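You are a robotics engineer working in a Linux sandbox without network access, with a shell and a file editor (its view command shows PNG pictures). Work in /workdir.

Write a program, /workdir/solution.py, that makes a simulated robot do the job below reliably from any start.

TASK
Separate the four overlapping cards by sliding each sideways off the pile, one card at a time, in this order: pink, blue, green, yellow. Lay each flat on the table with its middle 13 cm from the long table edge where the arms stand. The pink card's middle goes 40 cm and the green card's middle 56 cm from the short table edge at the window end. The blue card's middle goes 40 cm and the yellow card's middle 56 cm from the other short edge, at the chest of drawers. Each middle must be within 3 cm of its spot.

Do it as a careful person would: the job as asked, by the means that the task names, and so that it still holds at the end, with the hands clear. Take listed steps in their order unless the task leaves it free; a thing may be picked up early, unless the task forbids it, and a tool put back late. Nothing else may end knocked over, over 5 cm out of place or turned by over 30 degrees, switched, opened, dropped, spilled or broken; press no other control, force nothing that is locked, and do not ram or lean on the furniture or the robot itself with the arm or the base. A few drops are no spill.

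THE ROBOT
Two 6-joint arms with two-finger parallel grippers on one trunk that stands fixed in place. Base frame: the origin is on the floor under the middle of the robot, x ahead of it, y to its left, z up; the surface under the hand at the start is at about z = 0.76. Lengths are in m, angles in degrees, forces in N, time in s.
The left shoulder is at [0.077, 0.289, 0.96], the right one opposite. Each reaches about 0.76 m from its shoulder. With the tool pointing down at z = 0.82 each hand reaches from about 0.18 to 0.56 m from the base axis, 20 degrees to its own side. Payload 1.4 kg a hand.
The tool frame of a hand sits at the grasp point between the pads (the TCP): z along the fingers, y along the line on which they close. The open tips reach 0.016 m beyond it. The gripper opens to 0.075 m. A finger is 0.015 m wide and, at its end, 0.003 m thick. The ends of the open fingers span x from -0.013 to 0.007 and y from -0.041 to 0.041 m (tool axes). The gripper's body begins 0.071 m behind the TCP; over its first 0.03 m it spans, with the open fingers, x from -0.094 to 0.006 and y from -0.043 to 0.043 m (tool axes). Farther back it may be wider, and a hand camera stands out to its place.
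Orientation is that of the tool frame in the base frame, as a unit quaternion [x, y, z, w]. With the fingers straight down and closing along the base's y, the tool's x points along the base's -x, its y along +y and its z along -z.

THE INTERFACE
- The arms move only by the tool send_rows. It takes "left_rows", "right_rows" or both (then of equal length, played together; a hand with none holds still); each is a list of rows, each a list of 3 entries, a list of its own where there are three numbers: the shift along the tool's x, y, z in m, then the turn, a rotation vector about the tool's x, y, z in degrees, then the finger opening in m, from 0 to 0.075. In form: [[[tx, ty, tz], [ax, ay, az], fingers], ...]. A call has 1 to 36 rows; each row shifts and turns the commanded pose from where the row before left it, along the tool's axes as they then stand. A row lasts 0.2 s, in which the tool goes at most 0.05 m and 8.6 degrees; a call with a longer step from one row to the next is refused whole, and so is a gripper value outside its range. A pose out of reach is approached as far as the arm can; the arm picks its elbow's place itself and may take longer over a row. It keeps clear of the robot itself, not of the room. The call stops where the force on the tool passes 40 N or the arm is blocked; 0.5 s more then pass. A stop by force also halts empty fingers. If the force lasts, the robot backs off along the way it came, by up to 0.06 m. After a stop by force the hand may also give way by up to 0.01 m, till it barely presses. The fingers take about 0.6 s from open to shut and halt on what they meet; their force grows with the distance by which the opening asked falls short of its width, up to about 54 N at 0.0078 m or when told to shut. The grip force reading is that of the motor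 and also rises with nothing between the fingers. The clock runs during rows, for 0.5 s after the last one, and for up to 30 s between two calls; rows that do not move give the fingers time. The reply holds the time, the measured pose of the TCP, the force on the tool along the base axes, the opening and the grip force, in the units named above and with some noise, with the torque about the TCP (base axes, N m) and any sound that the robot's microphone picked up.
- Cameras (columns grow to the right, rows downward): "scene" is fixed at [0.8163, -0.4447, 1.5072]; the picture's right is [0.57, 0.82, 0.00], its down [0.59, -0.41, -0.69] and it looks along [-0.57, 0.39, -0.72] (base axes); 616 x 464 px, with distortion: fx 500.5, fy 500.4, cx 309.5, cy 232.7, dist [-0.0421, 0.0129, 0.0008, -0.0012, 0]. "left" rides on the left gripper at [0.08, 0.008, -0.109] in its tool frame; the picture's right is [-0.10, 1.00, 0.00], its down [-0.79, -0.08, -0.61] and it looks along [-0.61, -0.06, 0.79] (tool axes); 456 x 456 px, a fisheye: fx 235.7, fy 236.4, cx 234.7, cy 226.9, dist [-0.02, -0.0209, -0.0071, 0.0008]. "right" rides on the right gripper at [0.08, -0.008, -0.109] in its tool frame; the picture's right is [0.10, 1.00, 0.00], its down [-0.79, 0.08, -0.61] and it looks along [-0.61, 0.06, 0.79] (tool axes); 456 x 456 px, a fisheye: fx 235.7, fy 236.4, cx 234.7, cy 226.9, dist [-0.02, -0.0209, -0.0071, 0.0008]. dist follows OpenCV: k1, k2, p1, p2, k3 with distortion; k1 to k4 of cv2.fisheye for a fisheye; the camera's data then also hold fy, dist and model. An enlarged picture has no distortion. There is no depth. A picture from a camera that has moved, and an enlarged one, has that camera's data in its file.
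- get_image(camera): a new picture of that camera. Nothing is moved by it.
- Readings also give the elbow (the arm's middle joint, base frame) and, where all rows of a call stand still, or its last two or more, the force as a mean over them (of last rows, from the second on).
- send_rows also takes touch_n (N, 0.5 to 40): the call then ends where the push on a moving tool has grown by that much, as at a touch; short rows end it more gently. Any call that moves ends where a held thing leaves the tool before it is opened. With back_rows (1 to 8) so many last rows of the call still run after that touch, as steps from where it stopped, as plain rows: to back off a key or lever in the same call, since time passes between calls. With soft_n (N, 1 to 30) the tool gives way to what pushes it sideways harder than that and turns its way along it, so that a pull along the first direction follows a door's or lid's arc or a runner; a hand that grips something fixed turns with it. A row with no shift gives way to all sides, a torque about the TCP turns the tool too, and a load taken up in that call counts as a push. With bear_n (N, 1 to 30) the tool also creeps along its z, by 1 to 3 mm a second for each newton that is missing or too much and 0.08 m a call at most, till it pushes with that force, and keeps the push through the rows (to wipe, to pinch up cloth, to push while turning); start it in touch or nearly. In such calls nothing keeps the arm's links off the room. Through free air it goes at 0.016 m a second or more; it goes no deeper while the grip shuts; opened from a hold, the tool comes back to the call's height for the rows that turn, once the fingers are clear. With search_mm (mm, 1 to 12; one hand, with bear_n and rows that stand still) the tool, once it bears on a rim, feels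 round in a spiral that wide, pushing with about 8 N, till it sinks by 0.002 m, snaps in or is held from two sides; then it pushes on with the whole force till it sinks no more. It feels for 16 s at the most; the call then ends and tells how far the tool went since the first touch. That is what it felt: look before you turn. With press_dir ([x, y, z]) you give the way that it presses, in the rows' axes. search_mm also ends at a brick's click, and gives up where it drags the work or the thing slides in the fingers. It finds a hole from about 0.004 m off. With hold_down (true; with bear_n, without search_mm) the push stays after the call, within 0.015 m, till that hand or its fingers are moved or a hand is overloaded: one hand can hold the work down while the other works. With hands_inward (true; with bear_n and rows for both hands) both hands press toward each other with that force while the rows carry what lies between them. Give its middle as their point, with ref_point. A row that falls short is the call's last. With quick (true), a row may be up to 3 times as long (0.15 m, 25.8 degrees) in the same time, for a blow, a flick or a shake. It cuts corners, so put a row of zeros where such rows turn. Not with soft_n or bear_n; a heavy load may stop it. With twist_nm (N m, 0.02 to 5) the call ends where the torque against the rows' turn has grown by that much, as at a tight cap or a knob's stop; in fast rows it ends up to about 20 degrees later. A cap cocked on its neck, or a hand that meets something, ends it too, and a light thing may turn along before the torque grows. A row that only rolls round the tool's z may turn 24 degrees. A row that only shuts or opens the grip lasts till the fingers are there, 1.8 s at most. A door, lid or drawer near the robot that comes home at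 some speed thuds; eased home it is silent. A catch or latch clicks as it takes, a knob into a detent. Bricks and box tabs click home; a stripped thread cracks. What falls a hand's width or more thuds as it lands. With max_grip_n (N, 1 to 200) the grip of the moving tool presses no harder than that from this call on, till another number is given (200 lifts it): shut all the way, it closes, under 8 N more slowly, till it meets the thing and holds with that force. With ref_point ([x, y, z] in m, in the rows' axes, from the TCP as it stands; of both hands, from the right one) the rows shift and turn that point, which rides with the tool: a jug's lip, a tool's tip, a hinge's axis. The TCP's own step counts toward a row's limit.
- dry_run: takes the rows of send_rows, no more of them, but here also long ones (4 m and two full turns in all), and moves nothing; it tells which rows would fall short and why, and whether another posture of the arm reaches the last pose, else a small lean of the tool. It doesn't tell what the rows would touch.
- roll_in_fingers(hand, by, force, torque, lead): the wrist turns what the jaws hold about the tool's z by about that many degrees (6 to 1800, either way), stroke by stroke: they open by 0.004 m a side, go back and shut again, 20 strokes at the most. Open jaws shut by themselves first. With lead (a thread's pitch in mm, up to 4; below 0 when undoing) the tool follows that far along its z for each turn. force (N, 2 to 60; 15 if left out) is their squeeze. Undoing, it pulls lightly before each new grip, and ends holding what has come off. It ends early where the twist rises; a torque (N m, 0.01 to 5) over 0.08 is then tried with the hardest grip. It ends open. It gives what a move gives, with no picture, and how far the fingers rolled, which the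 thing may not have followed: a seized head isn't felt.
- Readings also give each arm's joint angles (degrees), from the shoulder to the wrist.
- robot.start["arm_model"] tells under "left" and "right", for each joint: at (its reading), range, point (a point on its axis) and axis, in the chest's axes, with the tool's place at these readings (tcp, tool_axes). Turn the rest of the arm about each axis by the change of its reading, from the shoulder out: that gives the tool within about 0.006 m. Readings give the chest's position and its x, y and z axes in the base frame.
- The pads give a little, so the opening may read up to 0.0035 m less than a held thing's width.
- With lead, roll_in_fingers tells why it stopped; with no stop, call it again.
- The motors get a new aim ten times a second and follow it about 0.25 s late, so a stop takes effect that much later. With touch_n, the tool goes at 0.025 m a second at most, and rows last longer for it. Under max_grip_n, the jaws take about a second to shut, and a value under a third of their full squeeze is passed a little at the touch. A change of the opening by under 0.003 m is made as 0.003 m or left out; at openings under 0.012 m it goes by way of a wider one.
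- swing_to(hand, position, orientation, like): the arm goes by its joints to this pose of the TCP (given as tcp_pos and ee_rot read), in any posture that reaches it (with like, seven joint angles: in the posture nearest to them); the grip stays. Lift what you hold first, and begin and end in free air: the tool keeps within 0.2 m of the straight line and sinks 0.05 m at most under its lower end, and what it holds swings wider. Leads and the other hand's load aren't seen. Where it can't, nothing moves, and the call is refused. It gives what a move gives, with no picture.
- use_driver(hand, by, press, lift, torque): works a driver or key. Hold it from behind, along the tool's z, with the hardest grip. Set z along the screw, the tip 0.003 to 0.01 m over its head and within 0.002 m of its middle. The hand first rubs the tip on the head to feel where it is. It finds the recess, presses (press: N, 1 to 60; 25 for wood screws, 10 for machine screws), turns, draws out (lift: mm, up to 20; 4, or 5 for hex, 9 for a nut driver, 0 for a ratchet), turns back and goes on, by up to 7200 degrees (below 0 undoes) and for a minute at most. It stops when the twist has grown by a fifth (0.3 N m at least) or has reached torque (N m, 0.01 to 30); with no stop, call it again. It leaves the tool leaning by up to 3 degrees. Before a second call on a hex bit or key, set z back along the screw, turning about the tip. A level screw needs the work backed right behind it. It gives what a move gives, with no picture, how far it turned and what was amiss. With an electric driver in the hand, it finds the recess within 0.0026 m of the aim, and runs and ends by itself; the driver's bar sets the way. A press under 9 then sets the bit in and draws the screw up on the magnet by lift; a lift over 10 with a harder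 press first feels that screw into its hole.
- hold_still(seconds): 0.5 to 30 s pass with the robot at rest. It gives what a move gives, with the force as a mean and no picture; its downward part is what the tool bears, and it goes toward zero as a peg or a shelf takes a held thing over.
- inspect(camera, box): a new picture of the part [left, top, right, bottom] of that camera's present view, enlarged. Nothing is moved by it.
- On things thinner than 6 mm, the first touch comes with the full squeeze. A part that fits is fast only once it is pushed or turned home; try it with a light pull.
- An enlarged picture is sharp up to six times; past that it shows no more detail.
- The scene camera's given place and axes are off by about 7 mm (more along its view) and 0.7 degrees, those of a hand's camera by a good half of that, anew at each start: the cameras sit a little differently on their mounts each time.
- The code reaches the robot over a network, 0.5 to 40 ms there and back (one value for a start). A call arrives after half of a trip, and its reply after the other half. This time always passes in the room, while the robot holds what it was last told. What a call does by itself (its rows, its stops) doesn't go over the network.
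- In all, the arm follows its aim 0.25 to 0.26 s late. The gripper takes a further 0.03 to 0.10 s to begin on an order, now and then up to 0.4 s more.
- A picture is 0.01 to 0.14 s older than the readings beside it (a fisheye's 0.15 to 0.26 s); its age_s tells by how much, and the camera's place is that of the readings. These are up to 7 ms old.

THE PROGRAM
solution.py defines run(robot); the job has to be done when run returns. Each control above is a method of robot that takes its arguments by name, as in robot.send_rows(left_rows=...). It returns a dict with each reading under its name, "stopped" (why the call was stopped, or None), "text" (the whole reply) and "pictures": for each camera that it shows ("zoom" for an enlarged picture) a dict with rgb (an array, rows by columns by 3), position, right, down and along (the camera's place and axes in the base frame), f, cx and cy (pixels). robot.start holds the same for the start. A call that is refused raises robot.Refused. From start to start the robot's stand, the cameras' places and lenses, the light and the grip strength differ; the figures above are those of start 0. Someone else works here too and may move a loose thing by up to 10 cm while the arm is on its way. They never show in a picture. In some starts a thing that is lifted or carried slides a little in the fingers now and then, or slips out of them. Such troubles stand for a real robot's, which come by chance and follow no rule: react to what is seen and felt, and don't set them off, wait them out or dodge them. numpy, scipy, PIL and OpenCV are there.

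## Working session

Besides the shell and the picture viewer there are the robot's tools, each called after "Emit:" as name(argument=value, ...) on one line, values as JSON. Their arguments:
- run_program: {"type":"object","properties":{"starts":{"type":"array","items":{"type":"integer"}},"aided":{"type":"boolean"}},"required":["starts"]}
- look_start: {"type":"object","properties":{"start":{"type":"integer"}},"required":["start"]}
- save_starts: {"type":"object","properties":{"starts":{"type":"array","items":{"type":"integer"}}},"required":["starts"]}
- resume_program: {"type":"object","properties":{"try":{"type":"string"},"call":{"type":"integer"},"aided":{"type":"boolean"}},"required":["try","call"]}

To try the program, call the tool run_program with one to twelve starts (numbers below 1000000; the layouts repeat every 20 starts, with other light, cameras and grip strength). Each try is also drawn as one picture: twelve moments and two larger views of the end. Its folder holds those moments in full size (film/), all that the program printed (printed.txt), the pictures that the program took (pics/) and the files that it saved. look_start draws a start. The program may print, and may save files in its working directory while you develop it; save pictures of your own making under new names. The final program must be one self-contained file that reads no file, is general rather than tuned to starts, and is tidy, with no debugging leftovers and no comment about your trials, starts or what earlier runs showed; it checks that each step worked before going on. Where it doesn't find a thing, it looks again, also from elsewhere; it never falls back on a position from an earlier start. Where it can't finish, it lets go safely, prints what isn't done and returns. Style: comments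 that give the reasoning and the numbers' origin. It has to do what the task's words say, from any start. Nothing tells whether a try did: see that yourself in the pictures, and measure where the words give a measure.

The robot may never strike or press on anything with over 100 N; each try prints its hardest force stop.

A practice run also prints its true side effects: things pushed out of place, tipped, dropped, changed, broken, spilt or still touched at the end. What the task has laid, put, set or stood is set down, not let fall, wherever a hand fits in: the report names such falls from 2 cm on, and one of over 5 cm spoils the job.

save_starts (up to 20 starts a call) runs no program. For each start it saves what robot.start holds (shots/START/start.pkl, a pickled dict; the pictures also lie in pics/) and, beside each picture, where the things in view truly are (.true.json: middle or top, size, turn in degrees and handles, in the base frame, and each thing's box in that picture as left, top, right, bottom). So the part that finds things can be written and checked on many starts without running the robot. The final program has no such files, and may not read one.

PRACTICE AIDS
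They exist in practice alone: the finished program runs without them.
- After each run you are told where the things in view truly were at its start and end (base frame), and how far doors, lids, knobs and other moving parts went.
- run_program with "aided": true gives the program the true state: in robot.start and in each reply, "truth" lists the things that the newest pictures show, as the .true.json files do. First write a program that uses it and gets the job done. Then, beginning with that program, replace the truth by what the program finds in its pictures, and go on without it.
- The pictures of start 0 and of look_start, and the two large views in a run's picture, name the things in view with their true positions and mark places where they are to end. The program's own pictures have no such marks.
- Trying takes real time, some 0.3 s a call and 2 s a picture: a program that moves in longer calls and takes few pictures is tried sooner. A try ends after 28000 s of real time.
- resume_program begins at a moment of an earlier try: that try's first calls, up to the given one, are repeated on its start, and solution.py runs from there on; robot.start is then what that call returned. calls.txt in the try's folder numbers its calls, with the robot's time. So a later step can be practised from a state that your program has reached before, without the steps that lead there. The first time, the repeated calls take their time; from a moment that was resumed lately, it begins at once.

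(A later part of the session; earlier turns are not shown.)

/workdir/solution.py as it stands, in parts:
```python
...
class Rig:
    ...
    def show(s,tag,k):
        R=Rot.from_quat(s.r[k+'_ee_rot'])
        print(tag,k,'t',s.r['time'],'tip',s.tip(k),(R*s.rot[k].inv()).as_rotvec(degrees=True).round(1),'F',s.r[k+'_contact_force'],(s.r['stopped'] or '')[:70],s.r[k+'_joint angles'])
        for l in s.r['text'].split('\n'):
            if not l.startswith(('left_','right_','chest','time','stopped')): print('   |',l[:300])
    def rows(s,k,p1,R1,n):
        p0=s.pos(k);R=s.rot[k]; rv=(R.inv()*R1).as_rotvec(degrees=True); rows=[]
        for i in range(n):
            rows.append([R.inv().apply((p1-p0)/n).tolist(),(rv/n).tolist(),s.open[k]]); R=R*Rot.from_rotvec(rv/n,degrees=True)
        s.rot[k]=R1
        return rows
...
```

Emit:
run_program(starts=[7], aided=true)

```text
start 7: the program ran to its end; ended at 86 s after 51 calls; force stops 0; side effects: none; picture: runs/004_start7/film.png
truly, at the start (base frame, m): blank card middle [0.49, 0.08, 0.76], turned -90.0 degrees; front table strip top [0.495, -0.05, 0.76], turned -90.0 degrees; blank card middle [0.49, -0.175, 0.761], turned -90.0 degrees; blank card middle [0.51, -0.005, 0.761], turned -90.0 degrees; blank card middle [0.51, -0.09, 0.761], turned -90.0 degrees
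truly, at the end (base frame, m): blank card middle [0.499, 0.298, 0.76], turned -88.0 degrees; front table strip top [0.495, -0.05, 0.76], turned -90.0 degrees; blank card middle [0.508, -0.392, 0.76], turned -88.0 degrees; blank card middle [0.498, 0.147, 0.76], turned -83.0 degrees; blank card middle [0.514, -0.234, 0.76], turned -83.0 degrees; label strip middle [0.642, -0.487, 0.76], its own corners [[0.645, -0.451, 0.761], [0.63, -0.522, 0.761], [0.639, -0.524, 0.761], [0.654, -0.452, 0.761]], 100% lying open; label strip middle [0.674, -0.502, 0.761], its own corners [[0.665, -0.468, 0.762], [0.674, -0.537, 0.762], [0.683, -0.536, 0.762], [0.674, -0.467, 0.762]], 100% lying open; blending brush middle [0.775, -0.229, 0.772], turned 9.0 degrees; blending brush middle [0.778, -0.294, 0.772], turned -1.0 degrees; label strip middle [0.702, -0.491, 0.761], its own corners [[0.703, -0.456, 0.762], [0.692, -0.525, 0.763], [0.701, -0.526, 0.763], [0.712, -0.457, 0.762]], 100% lying open; blending brush middle [0.776, -0.323, 0.772], turned 1.0 degrees; blending brush middle [0.787, -0.26, 0.772], turned -5.0 degrees; blending brush middle [0.779, -0.353, 0.772], turned 5.0 degrees; blending brush middle [0.772, -0.379, 0.772], turned 4.0 degrees; label strip middle [0.73, -0.513, 0.76], its own corners [[0.716, -0.478, 0.761], [0.735, -0.551, 0.761], [0.743, -0.548, 0.761], [0.725, -0.476, 0.761]], 100% lying open; blending brush middle [0.794, -0.403, 0.772], turned 7.0 degrees
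truly, parts that move: first lower clip tongue turns from 0 (shut) to 28 (open) degrees: -0 at the start, -0 to -0 on the way, -0 at the end; loose clip tongue turns from 0 (shut) to 28 (open) degrees: -0 at the start, -0 to -0 on the way, -0 at the end; loose clip tongue turns from 0 (shut) to 28 (open) degrees: -0 at the start, -0 to -0 on the way, -0 at the end
tool's z of: [150.0, -90.0]
      cards [([0.508, -0.392, 0.76], -88.0), ([0.512, -0.085, 0.76], -84.0), ([0.507, 0.009, 0.76], -84.0), ([0.499, 0.298, 0.76], -88.0)]
shift left t 69.2 tip [0.5276 0.1495 0.7697] [-8.3 -9.6 -2.9] F [2.9, -5.6, 8.2]  [10.6, 39.0, 0.0, 109.9, -7.7, 73.3, 14.1]
   | left joints allow a turn about the tool's z of: [130.0, -110.0]
      cards [([0.508, -0.392, 0.76], -88.0), ([0.513, -0.084, 0.76], -84.0), ([0.524, 0.114, 0.76], -85.0), ([0.499, 0.298, 0.76], -88.0)]
shift left t 70.9 tip [0.4829 0.1909 0.7742] [-0.1  1.2  0.3] F [4.3, -1.1, -3.2]  [8.9, 33.6, 0.0, 110.2, 9.9, 79.2, 11.9]
   | left joints allow a turn about the tool's z of: [130.0, -110.0]
shift right t 72.6 tip [ 0.5073 -0.1215  0.8039] [ 0.2 -0.4 -0. ] F [-0.5, 0.1, -2.8]  [17.7, 36.0, 0.0, 98.6, 16.6, 83.5, 19.3]
   | right joints allow a turn about the tool's z of: [100.0, -140.0]
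      cards [([0.508, -0.392, 0.76], -88.0), ([0.512, -0.085, 0.76], -84.0), ([0.498, 0.147, 0.76], -83.0), ([0.499, 0.298, 0.76], -88.0)]
go right t 75.1 tip [ 0.5176 -0.0843  0.7858] [ 0.7 -1.9  0. ] F [-1.2, 0.2, 1.3]  [21.8, 41.2, 0.0, 94.9, 13.0, 85.7, 22.9]
   | right joints allow a turn about the tool's z of: [90.0, -140.0]
touch right t 76.8 tip [ 0.5172 -0.0834  0.7744] [ 0.6 -1.9  0.1] F [-0.1, 0.6, 0.9] stopped in row 6 (right hand): the force on the tool changed by as muc [22.0, 42.6, 0.0, 95.5, 11.0, 85.6, 22.9]
   | right joints allow a turn about the tool's z of: [90.0, -140.0]
bear right t 78.5 tip [ 0.5213 -0.0818  0.7732] [ 1.1 -2.8  0.1] F [-3.2, -1.1, 3.5]  [22.0, 42.9, 0.0, 95.6, 9.7, 85.6, 22.9]
   | right joints allow a turn about the tool's z of: [90.0, -140.0]
      cards [([0.508, -0.392, 0.76], -88.0), ([0.514, -0.084, 0.76], -84.0), ([0.498, 0.147, 0.76], -83.0), ([0.499, 0.298, 0.76], -88.0)]
shift right t 83.9 tip [ 0.54   -0.2292  0.7709] [ 7.3 -9.9  3.2] F [2.3, 4.3, 6.6]  [-0.2, 39.6, 0.0, 107.4, -2.6, 67.5, 4.2]
   | right joints allow a turn about the tool's z of: [120.0, -120.0]
      cards [([0.508, -0.392, 0.76], -88.0), ([0.534, -0.212, 0.76], -83.0), ([0.498, 0.147, 0.76], -83.0), ([0.499, 0.298, 0.76], -88.0)]
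shift right t 85.6 tip [ 0.5015 -0.26    0.7866] [ 1.5 -1.1  0.3] F [2.2, 0.4, -1.6]  [-1.8, 33.6, 0.0, 107.5, 12.6, 73.2, 2.0]
   | right joints allow a turn about the tool's z of: [120.0, -120.0]
      cards [([0.508, -0.392, 0.76], -88.0), ([0.514, -0.234, 0.76], -83.0), ([0.498, 0.147, 0.76], -83.0), ([0.499, 0.298, 0.76], -88.0)]
```

```bash
cd /workdir; grep -v 'joints allow' runs/004_start7/printed.txt | cut -c1-220 | head -70
```

```text
      cards [([0.49, -0.175, 0.761], -90.0), ([0.51, -0.09, 0.761], -90.0), ([0.51, -0.005, 0.761], -90.0), ([0.49, 0.08, 0.76], -90.0)]
go right t 1.9 tip [ 0.4211 -0.3305  0.8821] [-0.5 -0.2 -0.4] F [-2.6, 1.6, 2.0]  [-13.4, 10.4, 0.0, 114.9, 32.6, 70.5, -9.4]
go left t 6.6 tip [0.4945 0.0883 0.7898] [-0.4 -0.5 -0. ] F [0.0, 0.3, 3.1]  [22.4, 37.3, 0.0, 100.1, 13.0, 85.6, 23.6]
touch left t 8.6 tip [0.4949 0.0873 0.7711] [-0.4 -0.3 -0.1] F [-3.7, 1.4, -0.5] stopped in row 8 (left hand): the force on the tool changed by as much [22.5, 39.9, 0.0, 100.7, 10.1, 85.6, 23.7]
bear left t 10.4 tip [0.498  0.0855 0.7699] [-0.8 -1.1 -0. ] F [-0.3, 0.2, 5.1]  [22.5, 40.2, 0.0, 100.8, 8.9, 85.6, 23.7]
      cards [([0.49, -0.175, 0.761], -90.0), ([0.51, -0.09, 0.761], -90.0), ([0.51, -0.005, 0.761], -90.0), ([0.491, 0.079, 0.76], -90.0)]
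shift left t 13.9 tip [0.5228 0.1816 0.77  ] [-6.2 -6.7 -2.4] F [3.1, -4.4, 6.2]  [7.0, 38.2, 0.0, 108.6, -1.4, 72.7, 10.5]
      cards [([0.49, -0.175, 0.761], -90.0), ([0.51, -0.09, 0.761], -90.0), ([0.511, -0.004, 0.76], -91.0), ([0.515, 0.161, 0.76], -90.0)]
shift left t 17.4 tip [0.5211 0.3169 0.7685] [-4.3 -6.6 -2.1] F [-1.9, -5.1, 8.5]  [-11.1, 39.0, 0.0, 105.7, 6.8, 65.1, -6.7]
      cards [([0.49, -0.175, 0.761], -90.0), ([0.51, -0.09, 0.761], -90.0), ([0.511, -0.004, 0.76], -91.0), ([0.514, 0.286, 0.76], -89.0)]
shift left t 19.1 tip [0.4897 0.3334 0.7877] [-0.9  0.8 -0.1] F [2.3, -0.5, -3.4]  [-12.0, 34.4, 0.0, 104.5, 19.9, 70.0, -8.0]
      cards [([0.49, -0.175, 0.761], -90.0), ([0.51, -0.09, 0.761], -90.0), ([0.511, -0.004, 0.76], -91.0), ([0.499, 0.298, 0.76], -88.0)]
go left t 23.8 tip [ 0.5126 -0.0704  0.7865] [-0.3 -0.4 -0. ] F [0.3, 0.1, 0.9]  [37.0, 52.0, 0.0, 78.3, 12.0, 90.4, 36.8]
touch left t 25.2 tip [ 0.5108 -0.0686  0.7762] [-0.  0. -0.] F [-5.1, 3.8, 0.0] stopped in row 4 (left hand): the force on the tool changed by as much [36.9, 52.9, 0.0, 78.9, 11.0, 90.3, 36.8]
bear left t 26.9 tip [ 0.5135 -0.0721  0.7754] [-0.6 -0.7 -0. ] F [-0.4, 0.5, 2.2]  [37.1, 53.3, 0.0, 78.9, 9.6, 90.4, 36.9]
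      cards [([0.49, -0.175, 0.761], -90.0), ([0.51, -0.09, 0.761], -90.0), ([0.511, -0.004, 0.76], -91.0), ([0.499, 0.298, 0.76], -88.0)]
go right t 29.8 tip [ 0.4951 -0.1998  0.7883] [-0.1 -0.7 -0.4] F [-1.2, 0.1, 2.6]  [7.7, 32.5, 0.0, 108.6, 11.1, 79.3, 10.5]
touch right t 31.9 tip [ 0.4965 -0.2004  0.7715] [ 0.  -0.9 -0.5] F [-0.3, -0.1, 0.0] stopped in row 8 (right hand): the force on the tool changed by as muc [7.5, 35.0, 0.0, 109.3, 7.7, 79.1, 10.5]
bear right t 33.6 tip [ 0.4987 -0.2003  0.7707] [ 0.1 -1.4 -0.4] F [-1.2, 0.1, 4.9]  [7.4, 35.2, 0.0, 109.3, 6.9, 79.0, 10.5]
      cards [([0.497, -0.178, 0.761], -91.0), ([0.517, -0.095, 0.761], -90.0), ([0.517, -0.009, 0.76], -91.0), ([0.499, 0.298, 0.76], -88.0)]
shift right t 35.2 tip [ 0.502  -0.209   0.7703] [ 2.1 -2.2  0.3] F [-1.2, 1.2, 4.6]  [5.2, 35.5, 0.0, 109.7, 5.6, 75.9, 8.8]
      cards [([0.5, -0.184, 0.761], -90.0), ([0.517, -0.095, 0.761], -90.0), ([0.518, -0.01, 0.76], -91.0), ([0.499, 0.298, 0.76], -88.0)]
shift right t 36.7 tip [ 0.5055 -0.2245  0.7695] [ 3.2 -3.1  0.7] F [-0.7, 2.3, 6.0]  [2.5, 35.9, 0.0, 109.9, 4.8, 73.5, 6.4]
      cards [([0.503, -0.197, 0.761], -88.0), ([0.517, -0.095, 0.761], -90.0), ([0.518, -0.01, 0.76], -91.0), ([0.499, 0.298, 0.76], -88.0)]
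shift right t 38.3 tip [ 0.5075 -0.2434  0.7692] [ 3.7 -3.7  0.9] F [-2.1, 1.9, 6.2]  [-0.5, 36.1, 0.0, 110.0, 4.5, 71.6, 3.8]
      cards [([0.505, -0.213, 0.76], -87.0), ([0.517, -0.096, 0.761], -90.0), ([0.518, -0.01, 0.76], -91.0), ([0.499, 0.298, 0.76], -88.0)]
shift right t 43.6 tip [ 0.5081 -0.4405  0.7659] [ 3.5 -3.9  0.6] F [-6.1, 8.1, 8.1]  [-26.6, 46.0, 0.0, 90.8, 24.2, 61.0, -21.9]
      cards [([0.512, -0.388, 0.76], -88.0), ([0.517, -0.096, 0.761], -90.0), ([0.518, -0.01, 0.76], -91.0), ([0.499, 0.298, 0.76], -88.0)]
shift right t 45.3 tip [ 0.4925 -0.453   0.7945] [ 1.1  0.  -0.3] F [0.0, 0.6, -2.8]  [-27.4, 42.2, 0.0, 88.5, 33.1, 64.7, -23.1]
shift left t 47.0 tip [ 0.5076 -0.068   0.7976] [ 0.5  1.  -0.2] F [-0.6, 1.6, -2.6]  [37.1, 50.6, 0.0, 77.3, 15.9, 90.3, 36.9]
shift left t 48.4 tip [0.511  0.0301 0.804 ] [0.5 0.8 0.2] F [6.6, -4.7, -2.6]  [26.9, 40.0, 0.0, 95.3, 8.9, 84.6, 28.9]
      cards [([0.508, -0.392, 0.76], -88.0), ([0.508, -0.087, 0.761], -83.0), ([0.499, -0.001, 0.76], -84.0), ([0.499, 0.298, 0.76], -88.0)]
go right t 52.7 tip [ 0.5126 -0.1217  0.7882] [ 0.2 -1.3 -0.1] F [0.7, 0.0, 2.0]  [17.6, 38.1, 0.0, 99.5, 12.6, 83.7, 19.2]
touch right t 53.7 tip [ 0.5115 -0.1225  0.7838] [ 0.2 -1.  -0.2] F [-1.6, -0.6, -0.8] stopped in row 3 (right hand): the force on the tool changed by as muc [17.5, 38.6, 0.0, 99.7, 12.2, 83.7, 19.3]
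bear right t 55.5 tip [ 0.5155 -0.1198  0.7752] [ 0.4 -1.9 -0. ] F [0.2, -0.3, 2.3]  [17.7, 40.0, 0.0, 100.0, 9.5, 83.8, 19.3]
      cards [([0.508, -0.392, 0.76], -88.0), ([0.508, -0.087, 0.761], -83.0), ([0.499, -0.001, 0.76], -84.0), ([0.499, 0.298, 0.76], -88.0)]
go left t 57.7 tip [0.5016 0.0175 0.788 ] [0.1 0.4 0.2] F [-0.8, 0.8, 1.3]  [30.2, 45.3, 0.0, 85.9, 20.0, 89.6, 30.6]
touch left t 59.3 tip [0.4971 0.0204 0.7737] [0.6 1.3 0.3] F [-3.5, 2.4, 0.0] stopped in row 5 (left hand): the force on the tool changed by as much [30.1, 46.5, 0.0, 86.9, 18.9, 89.6, 30.6]
bear left t 61.0 tip [0.5024 0.0168 0.7708] [-0.2  0.1  0.2] F [0.7, 0.0, 3.7]  [30.2, 47.1, 0.0, 87.1, 16.6, 89.6, 30.6]
      cards [([0.508, -0.392, 0.76], -88.0), ([0.51, -0.086, 0.761], -83.0), ([0.5, -0.001, 0.76], -84.0), ([0.499, 0.298, 0.76], -88.0)]
shift left t 62.6 tip [0.5043 0.0207 0.7703] [-2.8 -0.8 -0.6] F [1.7, -2.5, 6.1]  [28.9, 46.1, 0.0, 90.3, 12.4, 86.9, 29.6]
      cards [([0.508, -0.392, 0.76], -88.0), ([0.511, -0.086, 0.761], -83.0), ([0.5, -0.001, 0.76], -84.0), ([0.499, 0.298, 0.76], -88.0)]
shift left t 64.1 tip [0.5059 0.0241 0.7702] [-5.9 -1.5 -2.1] F [0.2, -4.8, 5.7]  [27.3, 45.3, 0.0, 93.4, 8.1, 83.3, 28.3]
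      cards [([0.508, -0.392, 0.76], -88.0), ([0.512, -0.085, 0.761], -83.0), ([0.502, 0.0, 0.76], -84.0), ([0.499, 0.298, 0.76], -88.0)]
shift left t 65.6 tip [0.5114 0.0339 0.7705] [-7.8 -2.9 -2.8] F [3.1, -6.5, 6.1]  [25.3, 44.6, 0.0, 96.0, 4.2, 80.9, 26.8]
      cards [([0.508, -0.392, 0.76], -88.0), ([0.512, -0.085, 0.76], -84.0), ([0.507, 0.009, 0.76], -84.0), ([0.499, 0.298, 0.76], -88.0)]
shift left t 69.2 tip [0.5276 0.1495 0.7697] [-8.3 -9.6 -2.9] F [2.9, -5.6, 8.2]  [10.6, 39.0, 0.0, 109.9, -7.7, 73.3, 14.1]
      cards [([0.508, -0.392, 0.76], -88.0), ([0.513, -0.084, 0.76], -84.0), ([0.524, 0.114, 0.76], -85.0), ([0.499, 0.298, 0.76], -88.0)]
shift left t 70.9 tip [0.4829 0.1909 0.7742] [-0.1  1.2  0.3] F [4.3, -1.1, -3.2]  [8.9, 33.6, 0.0, 110.2, 9.9, 79.2, 11.9]
shift right t 72.6 tip [ 0.5073 -0.1215  0.8039] [ 0.2 -0.4 -0. ] F [-0.5, 0.1, -2.8]  [17.7, 36.0, 0.0, 98.6, 16.6, 83.5, 19.3]
      cards [([0.508, -0.392, 0.76], -88.0), ([0.512, -0.085, 0.76], -84.0), ([0.498, 0.147, 0.76], -83.0), ([0.499, 0.298, 0.76], -88.0)]
go right t 75.1 tip [ 0.5176 -0.0843  0.7858] [ 0.7 -1.9  0. ] F [-1.2, 0.2, 1.3]  [21.8, 41.2, 0.0, 94.9, 13.0, 85.7, 22.9]
touch right t 76.8 tip [ 0.5172 -0.0834  0.7744] [ 0.6 -1.9  0.1] F [-0.1, 0.6, 0.9] stopped in row 6 (right hand): the force on the tool changed by as muc [22.0, 42.6, 0.0, 95.5, 11.0, 85.6, 22.9]
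bear right t 78.5 tip [ 0.5213 -0.0818  0.7732] [ 1.1 -2.8  0.1] F [-3.2, -1.1, 3.5]  [22.0, 42.9, 0.0, 95.6, 9.7, 85.6, 22.9]
      cards [([0.508, -0.392, 0.76], -88.0), ([0.514, -0.084, 0.76], -84.0), ([0.498, 0.147, 0.76], -83.0), ([0.499, 0.298, 0.76], -88.0)]
shift right t 83.9 tip [ 0.54   -0.2292  0.7709] [ 7.3 -9.9  3.2] F [2.3, 4.3, 6.6]  [-0.2, 39.6, 0.0, 107.4, -2.6, 67.5, 4.2]
      cards [([0.508, -0.392, 0.76], -88.0), ([0.534, -0.212, 0.76], -83.0), ([0.498, 0.147, 0.76], -83.0), ([0.499, 0.298, 0.76], -88.0)]
shift right t 85.6 tip [ 0.5015 -0.26    0.7866] [ 1.5 -1.1  0.3] F [2.2, 0.4, -1.6]  [-1.8, 33.6, 0.0, 107.5, 12.6, 73.2, 2.0]
      cards [([0.508, -0.392, 0.76], -88.0), ([0.514, -0.234, 0.76], -83.0), ([0.498, 0.147, 0.76], -83.0), ([0.499, 0.298, 0.76], -88.0)]
```

View /workdir/runs/004_start7/film.png

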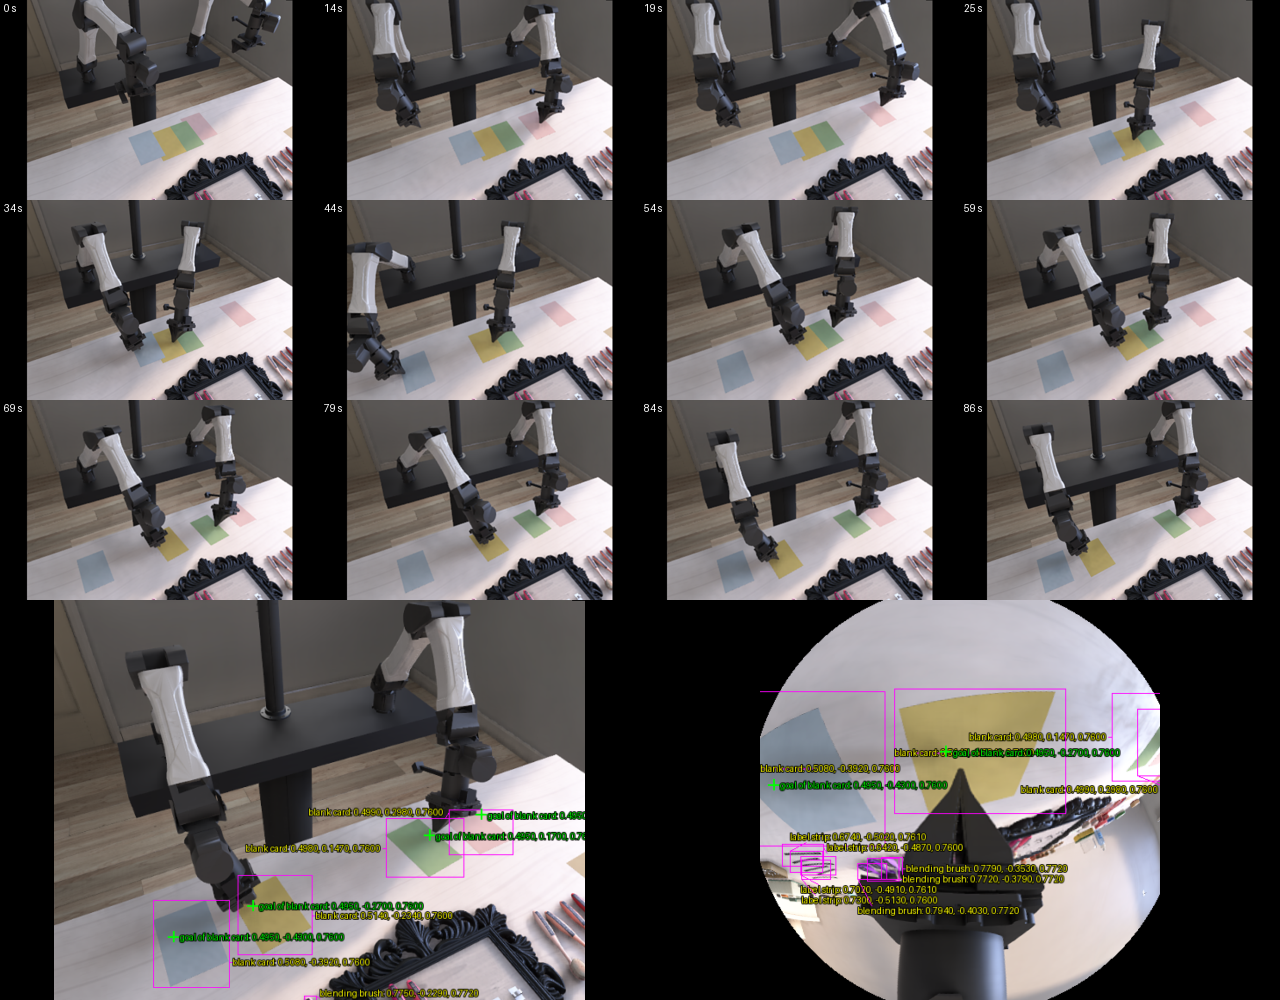

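```bash
cd /workdir; cat > parts/exp_lib.py <<'E'
import numpy as np, pickle
from scipy.spatial.transform import Rotation as Rot
np.set_printoptions(precision=4, suppress=True, linewidth=200)
DOWN = Rot.from_quat([0,1,0,0]); TIP=np.array([0.0,0,0.016])
def lean(side, fwd, out, yaw=0):
    sg = 1 if side=='left' else -1
    return Rot.from_rotvec([-sg*out, -fwd, 0],degrees=True)*Rot.from_euler('z',sg*yaw,degrees=True)*DOWN
class Rig:
    def __init__(s, robot):
        s.robot=robot; s.r=robot.start; s.log=[]
        s.rot={k:Rot.from_quat(s.r[k+'_ee_rot']) for k in ('left','right')}
        s.cmd={k:np.array(s.r[k+'_tcp_pos']) for k in ('left','right')}
        s.open={'left':0.0,'right':0.0}
    def pos(s,k): return np.array(s.r[k+'_tcp_pos'])
    def tip(s,k): return s.pos(k)+Rot.from_quat(s.r[k+'_ee_rot']).apply(TIP)
    def ctip(s,k): return s.cmd[k]+s.rot[k].apply(TIP)
    def cl(s): return sorted([(x['centre'],x['yaw']) for x in s.r['truth'] if x['name']=='blank card' and x['centre'][0]<0.59],key=lambda c:c[0][1])
    def show(s,tag,k):
        R=Rot.from_quat(s.r[k+'_ee_rot'])
        print(tag,k,'t',s.r['time'],'tip',s.tip(k),'lag',(1000*(s.tip(k)-s.ctip(k))).round(),(R*s.rot[k].inv()).as_rotvec(degrees=True).round(1),'F',s.r[k+'_contact_force'],(s.r['stopped'] or '')[:150])
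        for l in s.r['text'].split('\n'):
            if not l.startswith(('left_','right_','chest','time','stopped')) and 'joints allow' not in l: print('   |',l[:300])
    def go(s,k,tip,R1,step=0.03,tag='go',still=0,**kw):
        p1=np.array(tip)-R1.apply(TIP); p0=s.cmd[k]; R=s.rot[k]; rv=(R.inv()*R1).as_rotvec(degrees=True); rows=[]
        n=int(max(1,np.ceil(np.linalg.norm(p1-p0)/step),np.ceil(np.linalg.norm(rv)/6)))
        for i in range(n):
            rows.append([R.inv().apply((p1-p0)/n).tolist(),(rv/n).tolist(),s.open[k]]); R=R*Rot.from_rotvec(rv/n,degrees=True)
        rows+=[[[0,0,0],[0,0,0],s.open[k]]]*still
        s.rot[k]=R1; s.cmd[k]=p1
        for i in range(0,len(rows),36): s.r=s.robot.send_rows(**{k+'_rows':rows[i:i+36]},**kw)
        s.log.append((tag,k,p1,R1.as_quat(),{a:b for a,b in s.r.items() if a not in('pictures','text')}))
        if tag: s.show(tag,k)
    def shift(s,k,d,**kw): s.go(k,s.ctip(k)+d,s.rot[k],**kw)
    def save(s): pickle.dump(s.log,open('log.pkl','wb'))
E
cat parts/exp_lib.py > solution.py; cat >> solution.py <<'E'
def run(robot):
    g=Rig(robot); c=g.cl(); k='left'
    g.go('right',[0.42,-0.33,0.88],lean('right',10,0))
    sg=1
    for (fw,out,D,step) in [(10,0,0.012,0.01),(10,0,0.012,0.01),(10,0,0.008,0.01),(10,0,0.008,0.01),(10,0,0.018,0.01),(10,0,0.018,0.01),(10,0,0.012,0.003),(10,0,0.012,0.003),(10,0,0.012,0.025),(10,0,0.012,0.025),(10,15,0.012,0.01),(10,15,0.012,0.01),(0,0,0.012,0.01),(0,0,0.012,0.01),(25,0,0.016,0.01),(25,0,0.016,0.01)]:
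        L=lean(k,fw,out); x,y,_=g.cl()[3][0]
        print('== ',fw,out,D,step,sg)
        g.go(k,[x,y,0.80],L,tag=''); g.go(k,[x,y,0.765-D],L,step=0.005,tag='',still=3)
        g.shift(k,[0,0,g.tip(k)[2]-D-g.ctip(k)[2]],tag='',still=3)
        def rep():
            c=g.cl()[3]; print('   tip',g.tip(k),'lag',(1000*(g.tip(k)-g.ctip(k))).round(),'F',g.r[k+'_contact_force'],'card-tip',(1000*(np.array(c[0])-g.tip(k))[:2]).round(),c[1],g.r['stopped'] or '')
        rep()
        for i in range(3 if y<0.1 else 2):
            g.shift(k,[0,sg*0.075,0],step=step,tag='',still=4); rep()
        g.shift(k,[0,0,0.05],step=0.008,tag='',still=3); rep()
        sg=-sg
    g.save()
    print('\n'*3+' '*2000)
E
```

```text
(no output)
```

Emit:
run_program(starts=[7], aided=true)

```text
start 7: the program ran to its end; ended at 240 s after 98 calls; force stops 0; side effects: none; picture: runs/005_start7/film.png
truly, at the start (base frame, m): blank card middle [0.49, 0.08, 0.76], turned -90.0 degrees; front table strip top [0.495, -0.05, 0.76], turned -90.0 degrees; blank card middle [0.49, -0.175, 0.761], turned -90.0 degrees; blank card middle [0.51, -0.005, 0.761], turned -90.0 degrees; blank card middle [0.51, -0.09, 0.761], turned -90.0 degrees
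truly, at the end (base frame, m): blank card middle [0.538, 0.214, 0.76], turned -86.0 degrees; front table strip top [0.495, -0.05, 0.76], turned -90.0 degrees; blank card middle [0.49, -0.175, 0.761], turned -90.0 degrees; blank card middle [0.51, -0.005, 0.76], turned -90.0 degrees; blank card middle [0.51, -0.09, 0.761], turned -90.0 degrees; label strip middle [0.642, -0.487, 0.76], its own corners [[0.645, -0.451, 0.761], [0.63, -0.522, 0.761], [0.639, -0.524, 0.761], [0.654, -0.452, 0.761]], 100% lying open; blending brush middle [0.816, 0.226, 0.772], turned -11.0 degrees; label strip middle [0.674, -0.502, 0.761], its own corners [[0.665, -0.468, 0.762], [0.674, -0.537, 0.762], [0.683, -0.536, 0.762], [0.674, -0.467, 0.762]], 100% lying open; blending brush middle [0.828, 0.269, 0.772], turned 8.0 degrees; blending brush middle [0.824, 0.305, 0.772], turned -1.0 degrees; first lower clip tongue middle [0.854, 0.084, 0.776], turned to -0.0 degrees (shut 0.0, open 28.0); label strip middle [0.702, -0.491, 0.761], its own corners [[0.703, -0.456, 0.762], [0.692, -0.525, 0.763], [0.701, -0.526, 0.763], [0.712, -0.457, 0.762]], 100% lying open; blending brush middle [0.821, 0.342, 0.772], turned -1.0 degrees; blank card middle [0.75, 0.465, 0.76], turned -86.0 degrees; label strip middle [0.73, -0.513, 0.76], its own corners [[0.716, -0.478, 0.761], [0.735, -0.551, 0.761], [0.743, -0.548, 0.761], [0.725, -0.476, 0.761]], 100% lying open; blending brush middle [0.772, -0.379, 0.772], turned 4.0 degrees
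truly, parts that move: first lower clip tongue turns from 0 (shut) to 28 (open) degrees: -0 at the start, -0 to -0 on the way, -0 at the end
 tip [0.5151 0.3482 0.7897] lag [ -6.  -3. -10.] F [0.7, -0.2, -2.3] card-tip [ 15. -23.] -87.0 
==  25 0 0.016 0.01 -1
   tip [0.5335 0.3252 0.7657] lag [ 4.  0. 16.] F [-0.6, 0.4, 7.8] card-tip [-2. -0.] -87.0 
   tip [0.5402 0.262  0.7656] lag [10. 12. 16.] F [-4.5, 2.3, 5.2] card-tip [-1. 22.] -86.0 
   tip [0.5427 0.1843 0.7662] lag [13.  9. 16.] F [-4.2, 2.7, 4.2] card-tip [ 0. 33.] -85.0 
   tip [0.5245 0.1788 0.7879] lag [ -5.   4. -12.] F [-0.3, 0.2, -2.0] card-tip [13. 35.] -86.0
```

```bash
cd /workdir; ls runs/005_start7; cut -c1-130 runs/005_start7/printed.txt | sed 's/  */ /g'
```

```text
calls.txt
film
film.png
log.pkl
pics
printed.txt
solution.py
go right t 1.9 tip [ 0.4212 -0.3291 0.8826] lag [1. 1. 3.] [-0.4 -0.4 -0.4] F [2.1, 0.1, 2.2] 
== 10 0 0.012 0.01 1
 tip [0.4931 0.0796 0.763 ] lag [ 3. -0. 12.] F [-1.7, 1.6, 3.1] card-tip [-3. 0.] -90.0 
 tip [0.4986 0.137 0.763 ] lag [ 9. -18. 12.] F [4.7, -3.3, 3.6] card-tip [ -7. -15.] -90.0 
 tip [0.4996 0.2127 0.7623] lag [ 10. -17. 11.] F [3.3, -3.6, 3.4] card-tip [ -7. -25.] -89.0 
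 tip [0.5006 0.2905 0.762 ] lag [ 11. -14. 11.] F [4.8, -2.6, 4.2] card-tip [ -7. -34.] -88.0 
 tip [0.4853 0.3027 0.7921] lag [-5. -2. -9.] F [0.2, -1.5, -2.4] card-tip [ 8. -43.] -88.0 
== 10 0 0.012 0.01 -1
 tip [0.4956 0.2611 0.7614] lag [ 3. 1. 12.] F [-1.7, 0.5, 5.0] card-tip [-3. -1.] -88.0 
 tip [0.4989 0.1966 0.7616] lag [ 6. 12. 12.] F [-4.7, 2.4, 5.1] card-tip [-3. 13.] -89.0 
 tip [0.4984 0.1165 0.7628] lag [ 5. 6. 13.] F [-4.9, 3.2, 1.7] card-tip [-1. 31.] -89.0 
 tip [0.4895 0.1156 0.7891] lag [ -4. 6. -11.] F [0.2, 0.4, -1.9] card-tip [ 8. 30.] -89.0 
== 10 0 0.008 0.01 1
 tip [0.4996 0.1459 0.763 ] lag [ 3. -0. 6.] F [0.5, -0.4, 2.3] card-tip [-4. 0.] -89.0 
 tip [0.5022 0.2086 0.7626] lag [ 5. -12. 6.] F [4.4, -3.1, 2.0] card-tip [ -5. -17.] -89.0 
 tip [0.5039 0.289 0.7621] lag [ 7. -7. 6.] F [3.8, -1.2, 1.2] card-tip [ -6. -49.] -88.0 
 tip [0.4926 0.2938 0.7968] lag [ -4. -2. -10.] F [0.4, -0.2, -1.7] card-tip [ 5. -54.] -88.0 
== 10 0 0.008 0.01 -1
 tip [0.4997 0.2401 0.7622] lag [2. 0. 7.] F [1.1, 1.2, 1.7] card-tip [-2. -0.] -88.0 
 tip [0.5003 0.1679 0.7625] lag [2. 3. 7.] F [-5.2, 2.2, 0.9] card-tip [-1. 50.] -88.0 
 tip [0.5004 0.1029 0.7626] lag [ 2. 13. 7.] F [-3.3, 3.4, 2.9] card-tip [ -1. 113.] -88.0 
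 tip [0.4948 0.0956 0.7947] lag [ -3. 6. -11.] F [0.7, 1.5, -2.2] card-tip [ 4. 120.] -88.0 
== 10 0 0.018 0.01 1
 tip [0.5034 0.2173 0.7613] lag [ 4. 1. 18.] F [-0.2, -1.4, 6.5] card-tip [-4. -1.] -88.0 
 tip [0.512 0.2695 0.7614] lag [ 13. -22. 18.] F [3.7, -3.4, 6.5] card-tip [-6. -9.] -88.0 
 tip [0.5115 0.3534 0.7616] lag [ 12. -13. 18.] F [-3.4, -3.3, 5.5] card-tip [ -5. -18.] -88.0 
 tip [0.4954 0.3628 0.7844] lag [-4. -3. -9.] F [-0.7, -1.1, -2.0] card-tip [ 9. -25.] -88.0 
== 10 0 0.018 0.01 -1
 tip [0.5076 0.3387 0.7609] lag [ 4. 1. 18.] F [0.0, 0.9, 6.3] card-tip [-4. -1.] -88.0 
 tip [0.5117 0.2817 0.7609] lag [ 8. 19. 18.] F [-2.4, 3.6, 5.9] card-tip [-3. 8.] -88.0 
 tip [0.5144 0.2027 0.7615] lag [10. 15. 18.] F [-4.9, 3.5, 5.4] card-tip [-2. 17.] -88.0 
 tip [0.501 0.1921 0.7834] lag [ -3. 4. -10.] F [0.1, -0.2, -1.1] card-tip [10. 26.] -88.0 
== 10 0 0.012 0.003 1
 tip [0.5137 0.2187 0.7616] lag [ 3. 1. 12.] F [-2.7, -0.2, 2.6] card-tip [-3. -1.] -88.0 
 tip [0.5185 0.2812 0.7619] lag [ 7. -12. 12.] F [2.9, -2.6, 4.1] card-tip [-3. -9.] -87.0 
 tip [0.5161 0.3615 0.7618] lag [ 5. -6. 12.] F [-4.6, -2.4, 2.6] card-tip [ -3. -24.] -87.0 
 tip [0.5064 0.3652 0.7911] lag [-5. -3. -9.] F [-1.0, -0.2, -2.1] card-tip [ 7. -26.] -87.0 
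== 10 0 0.012 0.003 -1
 tip [0.5153 0.3398 0.7614] lag [ 2. 1. 12.] F [-1.0, -0.6, 4.6] card-tip [-2. -1.] -87.0 
 tip [0.5177 0.2748 0.7617] lag [ 5. 11. 12.] F [-4.9, 1.1, 4.5] card-tip [-2. 8.] -87.0 
 tip [0.517 0.1955 0.7618] lag [ 4. 6. 12.] F [-4.5, 2.6, 3.6] card-tip [-0. 22.] -88.0 
 tip [0.5087 0.1937 0.789 ] lag [ -4. 5. -11.] F [0.3, 0.5, -1.6] card-tip [ 8. 23.] -88.0 
== 10 0 0.012 0.025 1
 tip [0.5205 0.218 0.7621] lag [ 3. 1. 12.] F [1.4, -1.0, 3.1] card-tip [-3. -1.] -88.0 
 tip [0.5255 0.2772 0.7622] lag [ 8. -15. 12.] F [5.0, -2.2, 4.1] card-tip [ -5. -18.] -88.0 
 tip [0.5202 0.3636 0.762 ] lag [ 3. -3. 12.] F [-6.5, -1.3, 2.6] card-tip [ -3. -52.] -89.0 
 tip [0.5112 0.3634 0.7915] lag [-6. -4. -9.] F [0.0, 0.5, -2.9] card-tip [ 6. -51.] -89.0 
== 10 0 0.012 0.025 -1
 tip [0.5211 0.3108 0.7615] lag [ 4. -1. 12.] F [1.6, 0.5, 3.7] card-tip [-4. 1.] -89.0 
 tip [0.5208 0.2456 0.7615] lag [ 4. 9. 12.] F [-5.5, 2.0, 3.3] card-tip [-3. 22.] -87.0 
 tip [0.5222 0.1681 0.7622] lag [ 5. 6. 13.] F [-5.6, 2.6, 1.9] card-tip [-2. 48.] -87.0 
 tip [0.5132 0.1658 0.7901] lag [ -4. 4. -10.] F [0.6, 0.0, -3.0] card-tip [ 7. 50.] -87.0 
== 10 15 0.012 0.01 1
 tip [0.5221 0.2144 0.7637] lag [ 2. -2. 12.] F [-2.0, 0.0, 3.4] card-tip [-2. 2.] -87.0 
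 tip [0.5245 0.2813 0.7629] lag [ 4. -10. 11.] F [-5.6, -2.1, 3.2] card-tip [ -3. -22.] -87.0 
 tip [0.5235 0.36 0.7626] lag [ 4. -6. 11.] F [-5.4, -1.9, 2.5] card-tip [ -4. -48.] -87.0 
 tip [0.515 0.3618 0.7926] lag [-5. -4. -9.] F [0.1, -0.3, -2.2] card-tip [ 5. -49.] -87.0 
== 10 15 0.012 0.01 -1
 tip [0.5224 0.3132 0.7626] lag [ 2. 0. 12.] F [-2.4, -0.4, 3.4] card-tip [-2. -0.] -87.0 
 tip [0.5286 0.2504 0.7635] lag [ 9. 12. 13.] F [5.1, 2.5, 5.1] card-tip [-3. 9.] -88.0 
 tip [0.5266 0.1689 0.7639] lag [ 7. 6. 13.] F [-5.4, 3.0, 3.9] card-tip [-3. 22.] -87.0 
 tip [0.5154 0.1665 0.7901] lag [ -5. 4. -11.] F [-0.1, 1.0, -2.0] card-tip [ 9. 23.] -87.0 
== 0 0 0.012 0.01 1
 tip [0.5261 0.1894 0.7599] lag [ 2. -1. 11.] F [6.0, -1.4, 3.9] card-tip [-2. 1.] -87.0 
 tip [0.5252 0.2507 0.7596] lag [ 1. -14. 11.] F [6.1, -3.0, 4.5] card-tip [ -3. -12.] -87.0 
 tip [0.525 0.3327 0.7591] lag [ 1. -7. 11.] F [-8.4, -1.5, 2.0] card-tip [ -4. -34.] -84.0 
 tip [0.5204 0.3358 0.7904] lag [-4. -4. -8.] F [-0.7, 0.2, -2.2] card-tip [ 1. -37.] -84.0 
== 0 0 0.012 0.01 -1
 tip [0.5236 0.2975 0.7591] lag [ 3. -1. 12.] F [0.6, 0.2, 4.1] card-tip [-3. 1.] -84.0 
 tip [0.5234 0.232 0.7591] lag [ 2. 8. 12.] F [-6.2, 2.6, 2.6] card-tip [-2. 23.] -86.0 
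 tip [0.5255 0.1583 0.7599] lag [ 4. 9. 12.] F [-6.4, 4.1, 2.7] card-tip [-4. 43.] -87.0 
 tip [0.5285 0.1491 0.7963] lag [ 8. 0. -1.] F [-2.5, 0.9, -0.7] card-tip [-8. 52.] -87.0 
== 25 0 0.016 0.01 1
 tip [0.5238 0.1986 0.7654] lag [ 3. -2. 16.] F [0.6, -1.3, 8.3] card-tip [-2. 1.] -87.0 
 tip [0.5397 0.2587 0.7672] lag [ 19. -17. 18.] F [2.5, -2.8, 3.8] card-tip [-2. -8.] -86.0 
 tip [0.5382 0.3396 0.7669] lag [ 17. -11. 17.] F [-0.6, -3.3, 4.1] card-tip [ -0. -19.] -87.0 
 tip [0.5151 0.3482 0.7897] lag [ -6. -3. -10.] F [0.7, -0.2, -2.3] card-tip [ 15. -23.] -87.0 
== 25 0 0.016 0.01 -1
 tip [0.5335 0.3252 0.7657] lag [ 4. 0. 16.] F [-0.6, 0.4, 7.8] card-tip [-2. -0.] -87.0 
 tip [0.5402 0.262 0.7656] lag [10. 12. 16.] F [-4.5, 2.3, 5.2] card-tip [-1. 22.] -86.0 
 tip [0.5427 0.1843 0.7662] lag [13. 9. 16.] F [-4.2, 2.7, 4.2] card-tip [ 0. 33.] -85.0 
 tip [0.5245 0.1788 0.7879] lag [ -5. 4. -12.] F [-0.3, 0.2, -2.0] card-tip [13. 35.] -86.0 



 
```

```bash
cd /workdir; cat parts/exp_lib.py > solution.py; cat >> solution.py <<'E'
def run(robot):
    g=Rig(robot)
    for fw,out,yaw in [(10,0,0),(15,10,0),(15,20,0),(15,10,30),(15,10,-30)]:
        g.go('right',[0.45,-0.15,0.83],lean('right',fw,out,yaw),tag='')
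        g.go('left',[0.45,0.15,0.83],lean('left',fw,out,yaw),tag='')
        g.go('right',[0.45,-0.06,0.83],lean('right',fw,out,yaw))
        r=robot.dry_run(left_rows=[[g.rot['left'].inv().apply([0,-0.006,0]).tolist(),[0,0,0],0.0]]*33)
        print(fw,out,yaw,r['text'][:400])
        if (out,yaw)==(10,0):
            g.go('left',[0.45,0.08,0.83],lean('left',fw,out,yaw))
            robot.inspect(camera='scene',box=[180,80,480,305])
            g.go('left',[0.45,0.15,0.83],lean('left',fw,out,yaw),tag='')
    g.go('right',[0.45,-0.15,0.83],lean('right',15,10),tag='')
    for p,fw,out,yaw in [([0.40,0.42,1.0],0,0,0),([0.40,0.42,1.0],-12,0,0),([0.42,0.42,1.05],0,0,0),([0.42,0.5,1.0],0,0,-90),([0.42,0.3,1.0],0,0,90),([0.45,0.45,1.0],0,0,0)]:
        for k,sg in (('left',1),('right',-1)):
            g.go(k,[p[0],sg*p[1],p[2]],lean(k,fw,out,yaw),still=2); print(g.r[k+'_joint angles'])
            robot.get_image(camera=k)
    print('\n'*3+' '*2000)
E
```

```text
(no output)
```

Emit:
run_program(starts=[4], aided=true)

```text
start 4: the program ran to its end; ended at 66 s after 48 calls; force stops 0; side effects: none; picture: runs/006_start4/film.png
truly, at the start (base frame, m): blank card middle [0.49, 0.13, 0.76], turned -90.0 degrees; front table strip top [0.495, 0.0, 0.76], turned -90.0 degrees; blank card middle [0.49, -0.125, 0.761], turned -90.0 degrees; blank card middle [0.51, 0.045, 0.761], turned -90.0 degrees; blank card middle [0.51, -0.04, 0.761], turned -90.0 degrees; label strip middle [0.642, -0.437, 0.76], its own corners [[0.645, -0.401, 0.761], [0.63, -0.472, 0.761], [0.639, -0.474, 0.761], [0.654, -0.402, 0.761]], 100% lying open
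truly, at the end (base frame, m): blank card middle [0.49, 0.13, 0.76], turned -90.0 degrees; front table strip top [0.495, 0.0, 0.76], turned -90.0 degrees; blank card middle [0.49, -0.125, 0.761], turned -90.0 degrees; blank card middle [0.51, 0.045, 0.761], turned -90.0 degrees; blank card middle [0.51, -0.04, 0.761], turned -90.0 degrees; label strip middle [0.642, -0.437, 0.76], its own corners [[0.645, -0.401, 0.761], [0.63, -0.472, 0.761], [0.639, -0.474, 0.761], [0.654, -0.402, 0.761]], 100% lying open; label strip middle [0.674, -0.452, 0.761], its own corners [[0.665, -0.418, 0.762], [0.674, -0.487, 0.762], [0.683, -0.486, 0.762], [0.674, -0.417, 0.762]], 100% lying open; label strip middle [0.702, -0.441, 0.761], its own corners [[0.703, -0.406, 0.762], [0.692, -0.475, 0.763], [0.701, -0.476, 0.763], [0.712, -0.407, 0.762]], 100% lying open; adhesive clip middle [0.681, -0.598, 0.765], turned -10.0 degrees; label strip middle [0.73, -0.463, 0.76], its own corners [[0.716, -0.428, 0.761], [0.735, -0.501, 0.761], [0.743, -0.498, 0.761], [0.725, -0.426, 0.761]], 100% lying open; clip tray middle [0.695, -0.6, 0.768], turned -90.0 degrees; blank card middle [0.75, 0.515, 0.76], turned -86.0 degrees; label strip middle [0.762, -0.456, 0.761], its own corners [[0.741, -0.425, 0.761], [0.775, -0.492, 0.761], [0.783, -0.487, 0.761], [0.749, -0.421, 0.761]], 100% lying open; blending brush middle [0.772, -0.329, 0.772], turned 4.0 degrees; label strip middle [0.808, -0.486, 0.761], its own corners [[0.813, -0.453, 0.763], [0.795, -0.517, 0.763], [0.803, -0.519, 0.763], [0.821, -0.456, 0.763]], 100% lying open; blending brush middle [0.779, -0.303, 0.772], turned 5.0 degrees
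truly, parts that move: loose clip tongue turns from 0 (shut) to 28 (open) degrees: -0 at the start, -0 to -0 on the way, -0 at the end; loose clip tongue turns from 0 (shut) to 28 (open) degrees: -0 at the start, -0 to -0 on the way, -0 at the end; loose clip tongue turns from 0 (shut) to 28 (open) degrees: -0 at the start, -0 to -0 on the way, -0 at the end
 0.9, 1.2] 
[-5.4, 7.4, 0.0, 92.1, 68.1, 88.1, 83.1]
go right t 58.7 tip [ 0.4222 -0.2848  0.9909] lag [ 2. 15. -9.] [  0.9 -12.6  -0.1] F [3.3, -1.4, 1.7] 
[-5.5, 7.9, 0.0, 91.6, 68.1, 88.1, 84.8]
go left t 62.6 tip [0.4505 0.4309 1.0003] lag [  0. -19.   0.] [  0.2 -13.3  -1.6] F [-5.7, -2.6, -3.7] 
[-18.3, 30.7, 0.0, 56.2, 80.5, 85.9, -19.4]
go right t 66.5 tip [ 0.4507 -0.4325  0.9992] lag [ 1. 18. -1.] [  0.1 -13.1  -0.1] F [-5.8, 2.3, -3.2] 
[-18.7, 31.2, 0.0, 55.7, 80.7, 85.8, -18.1]
```

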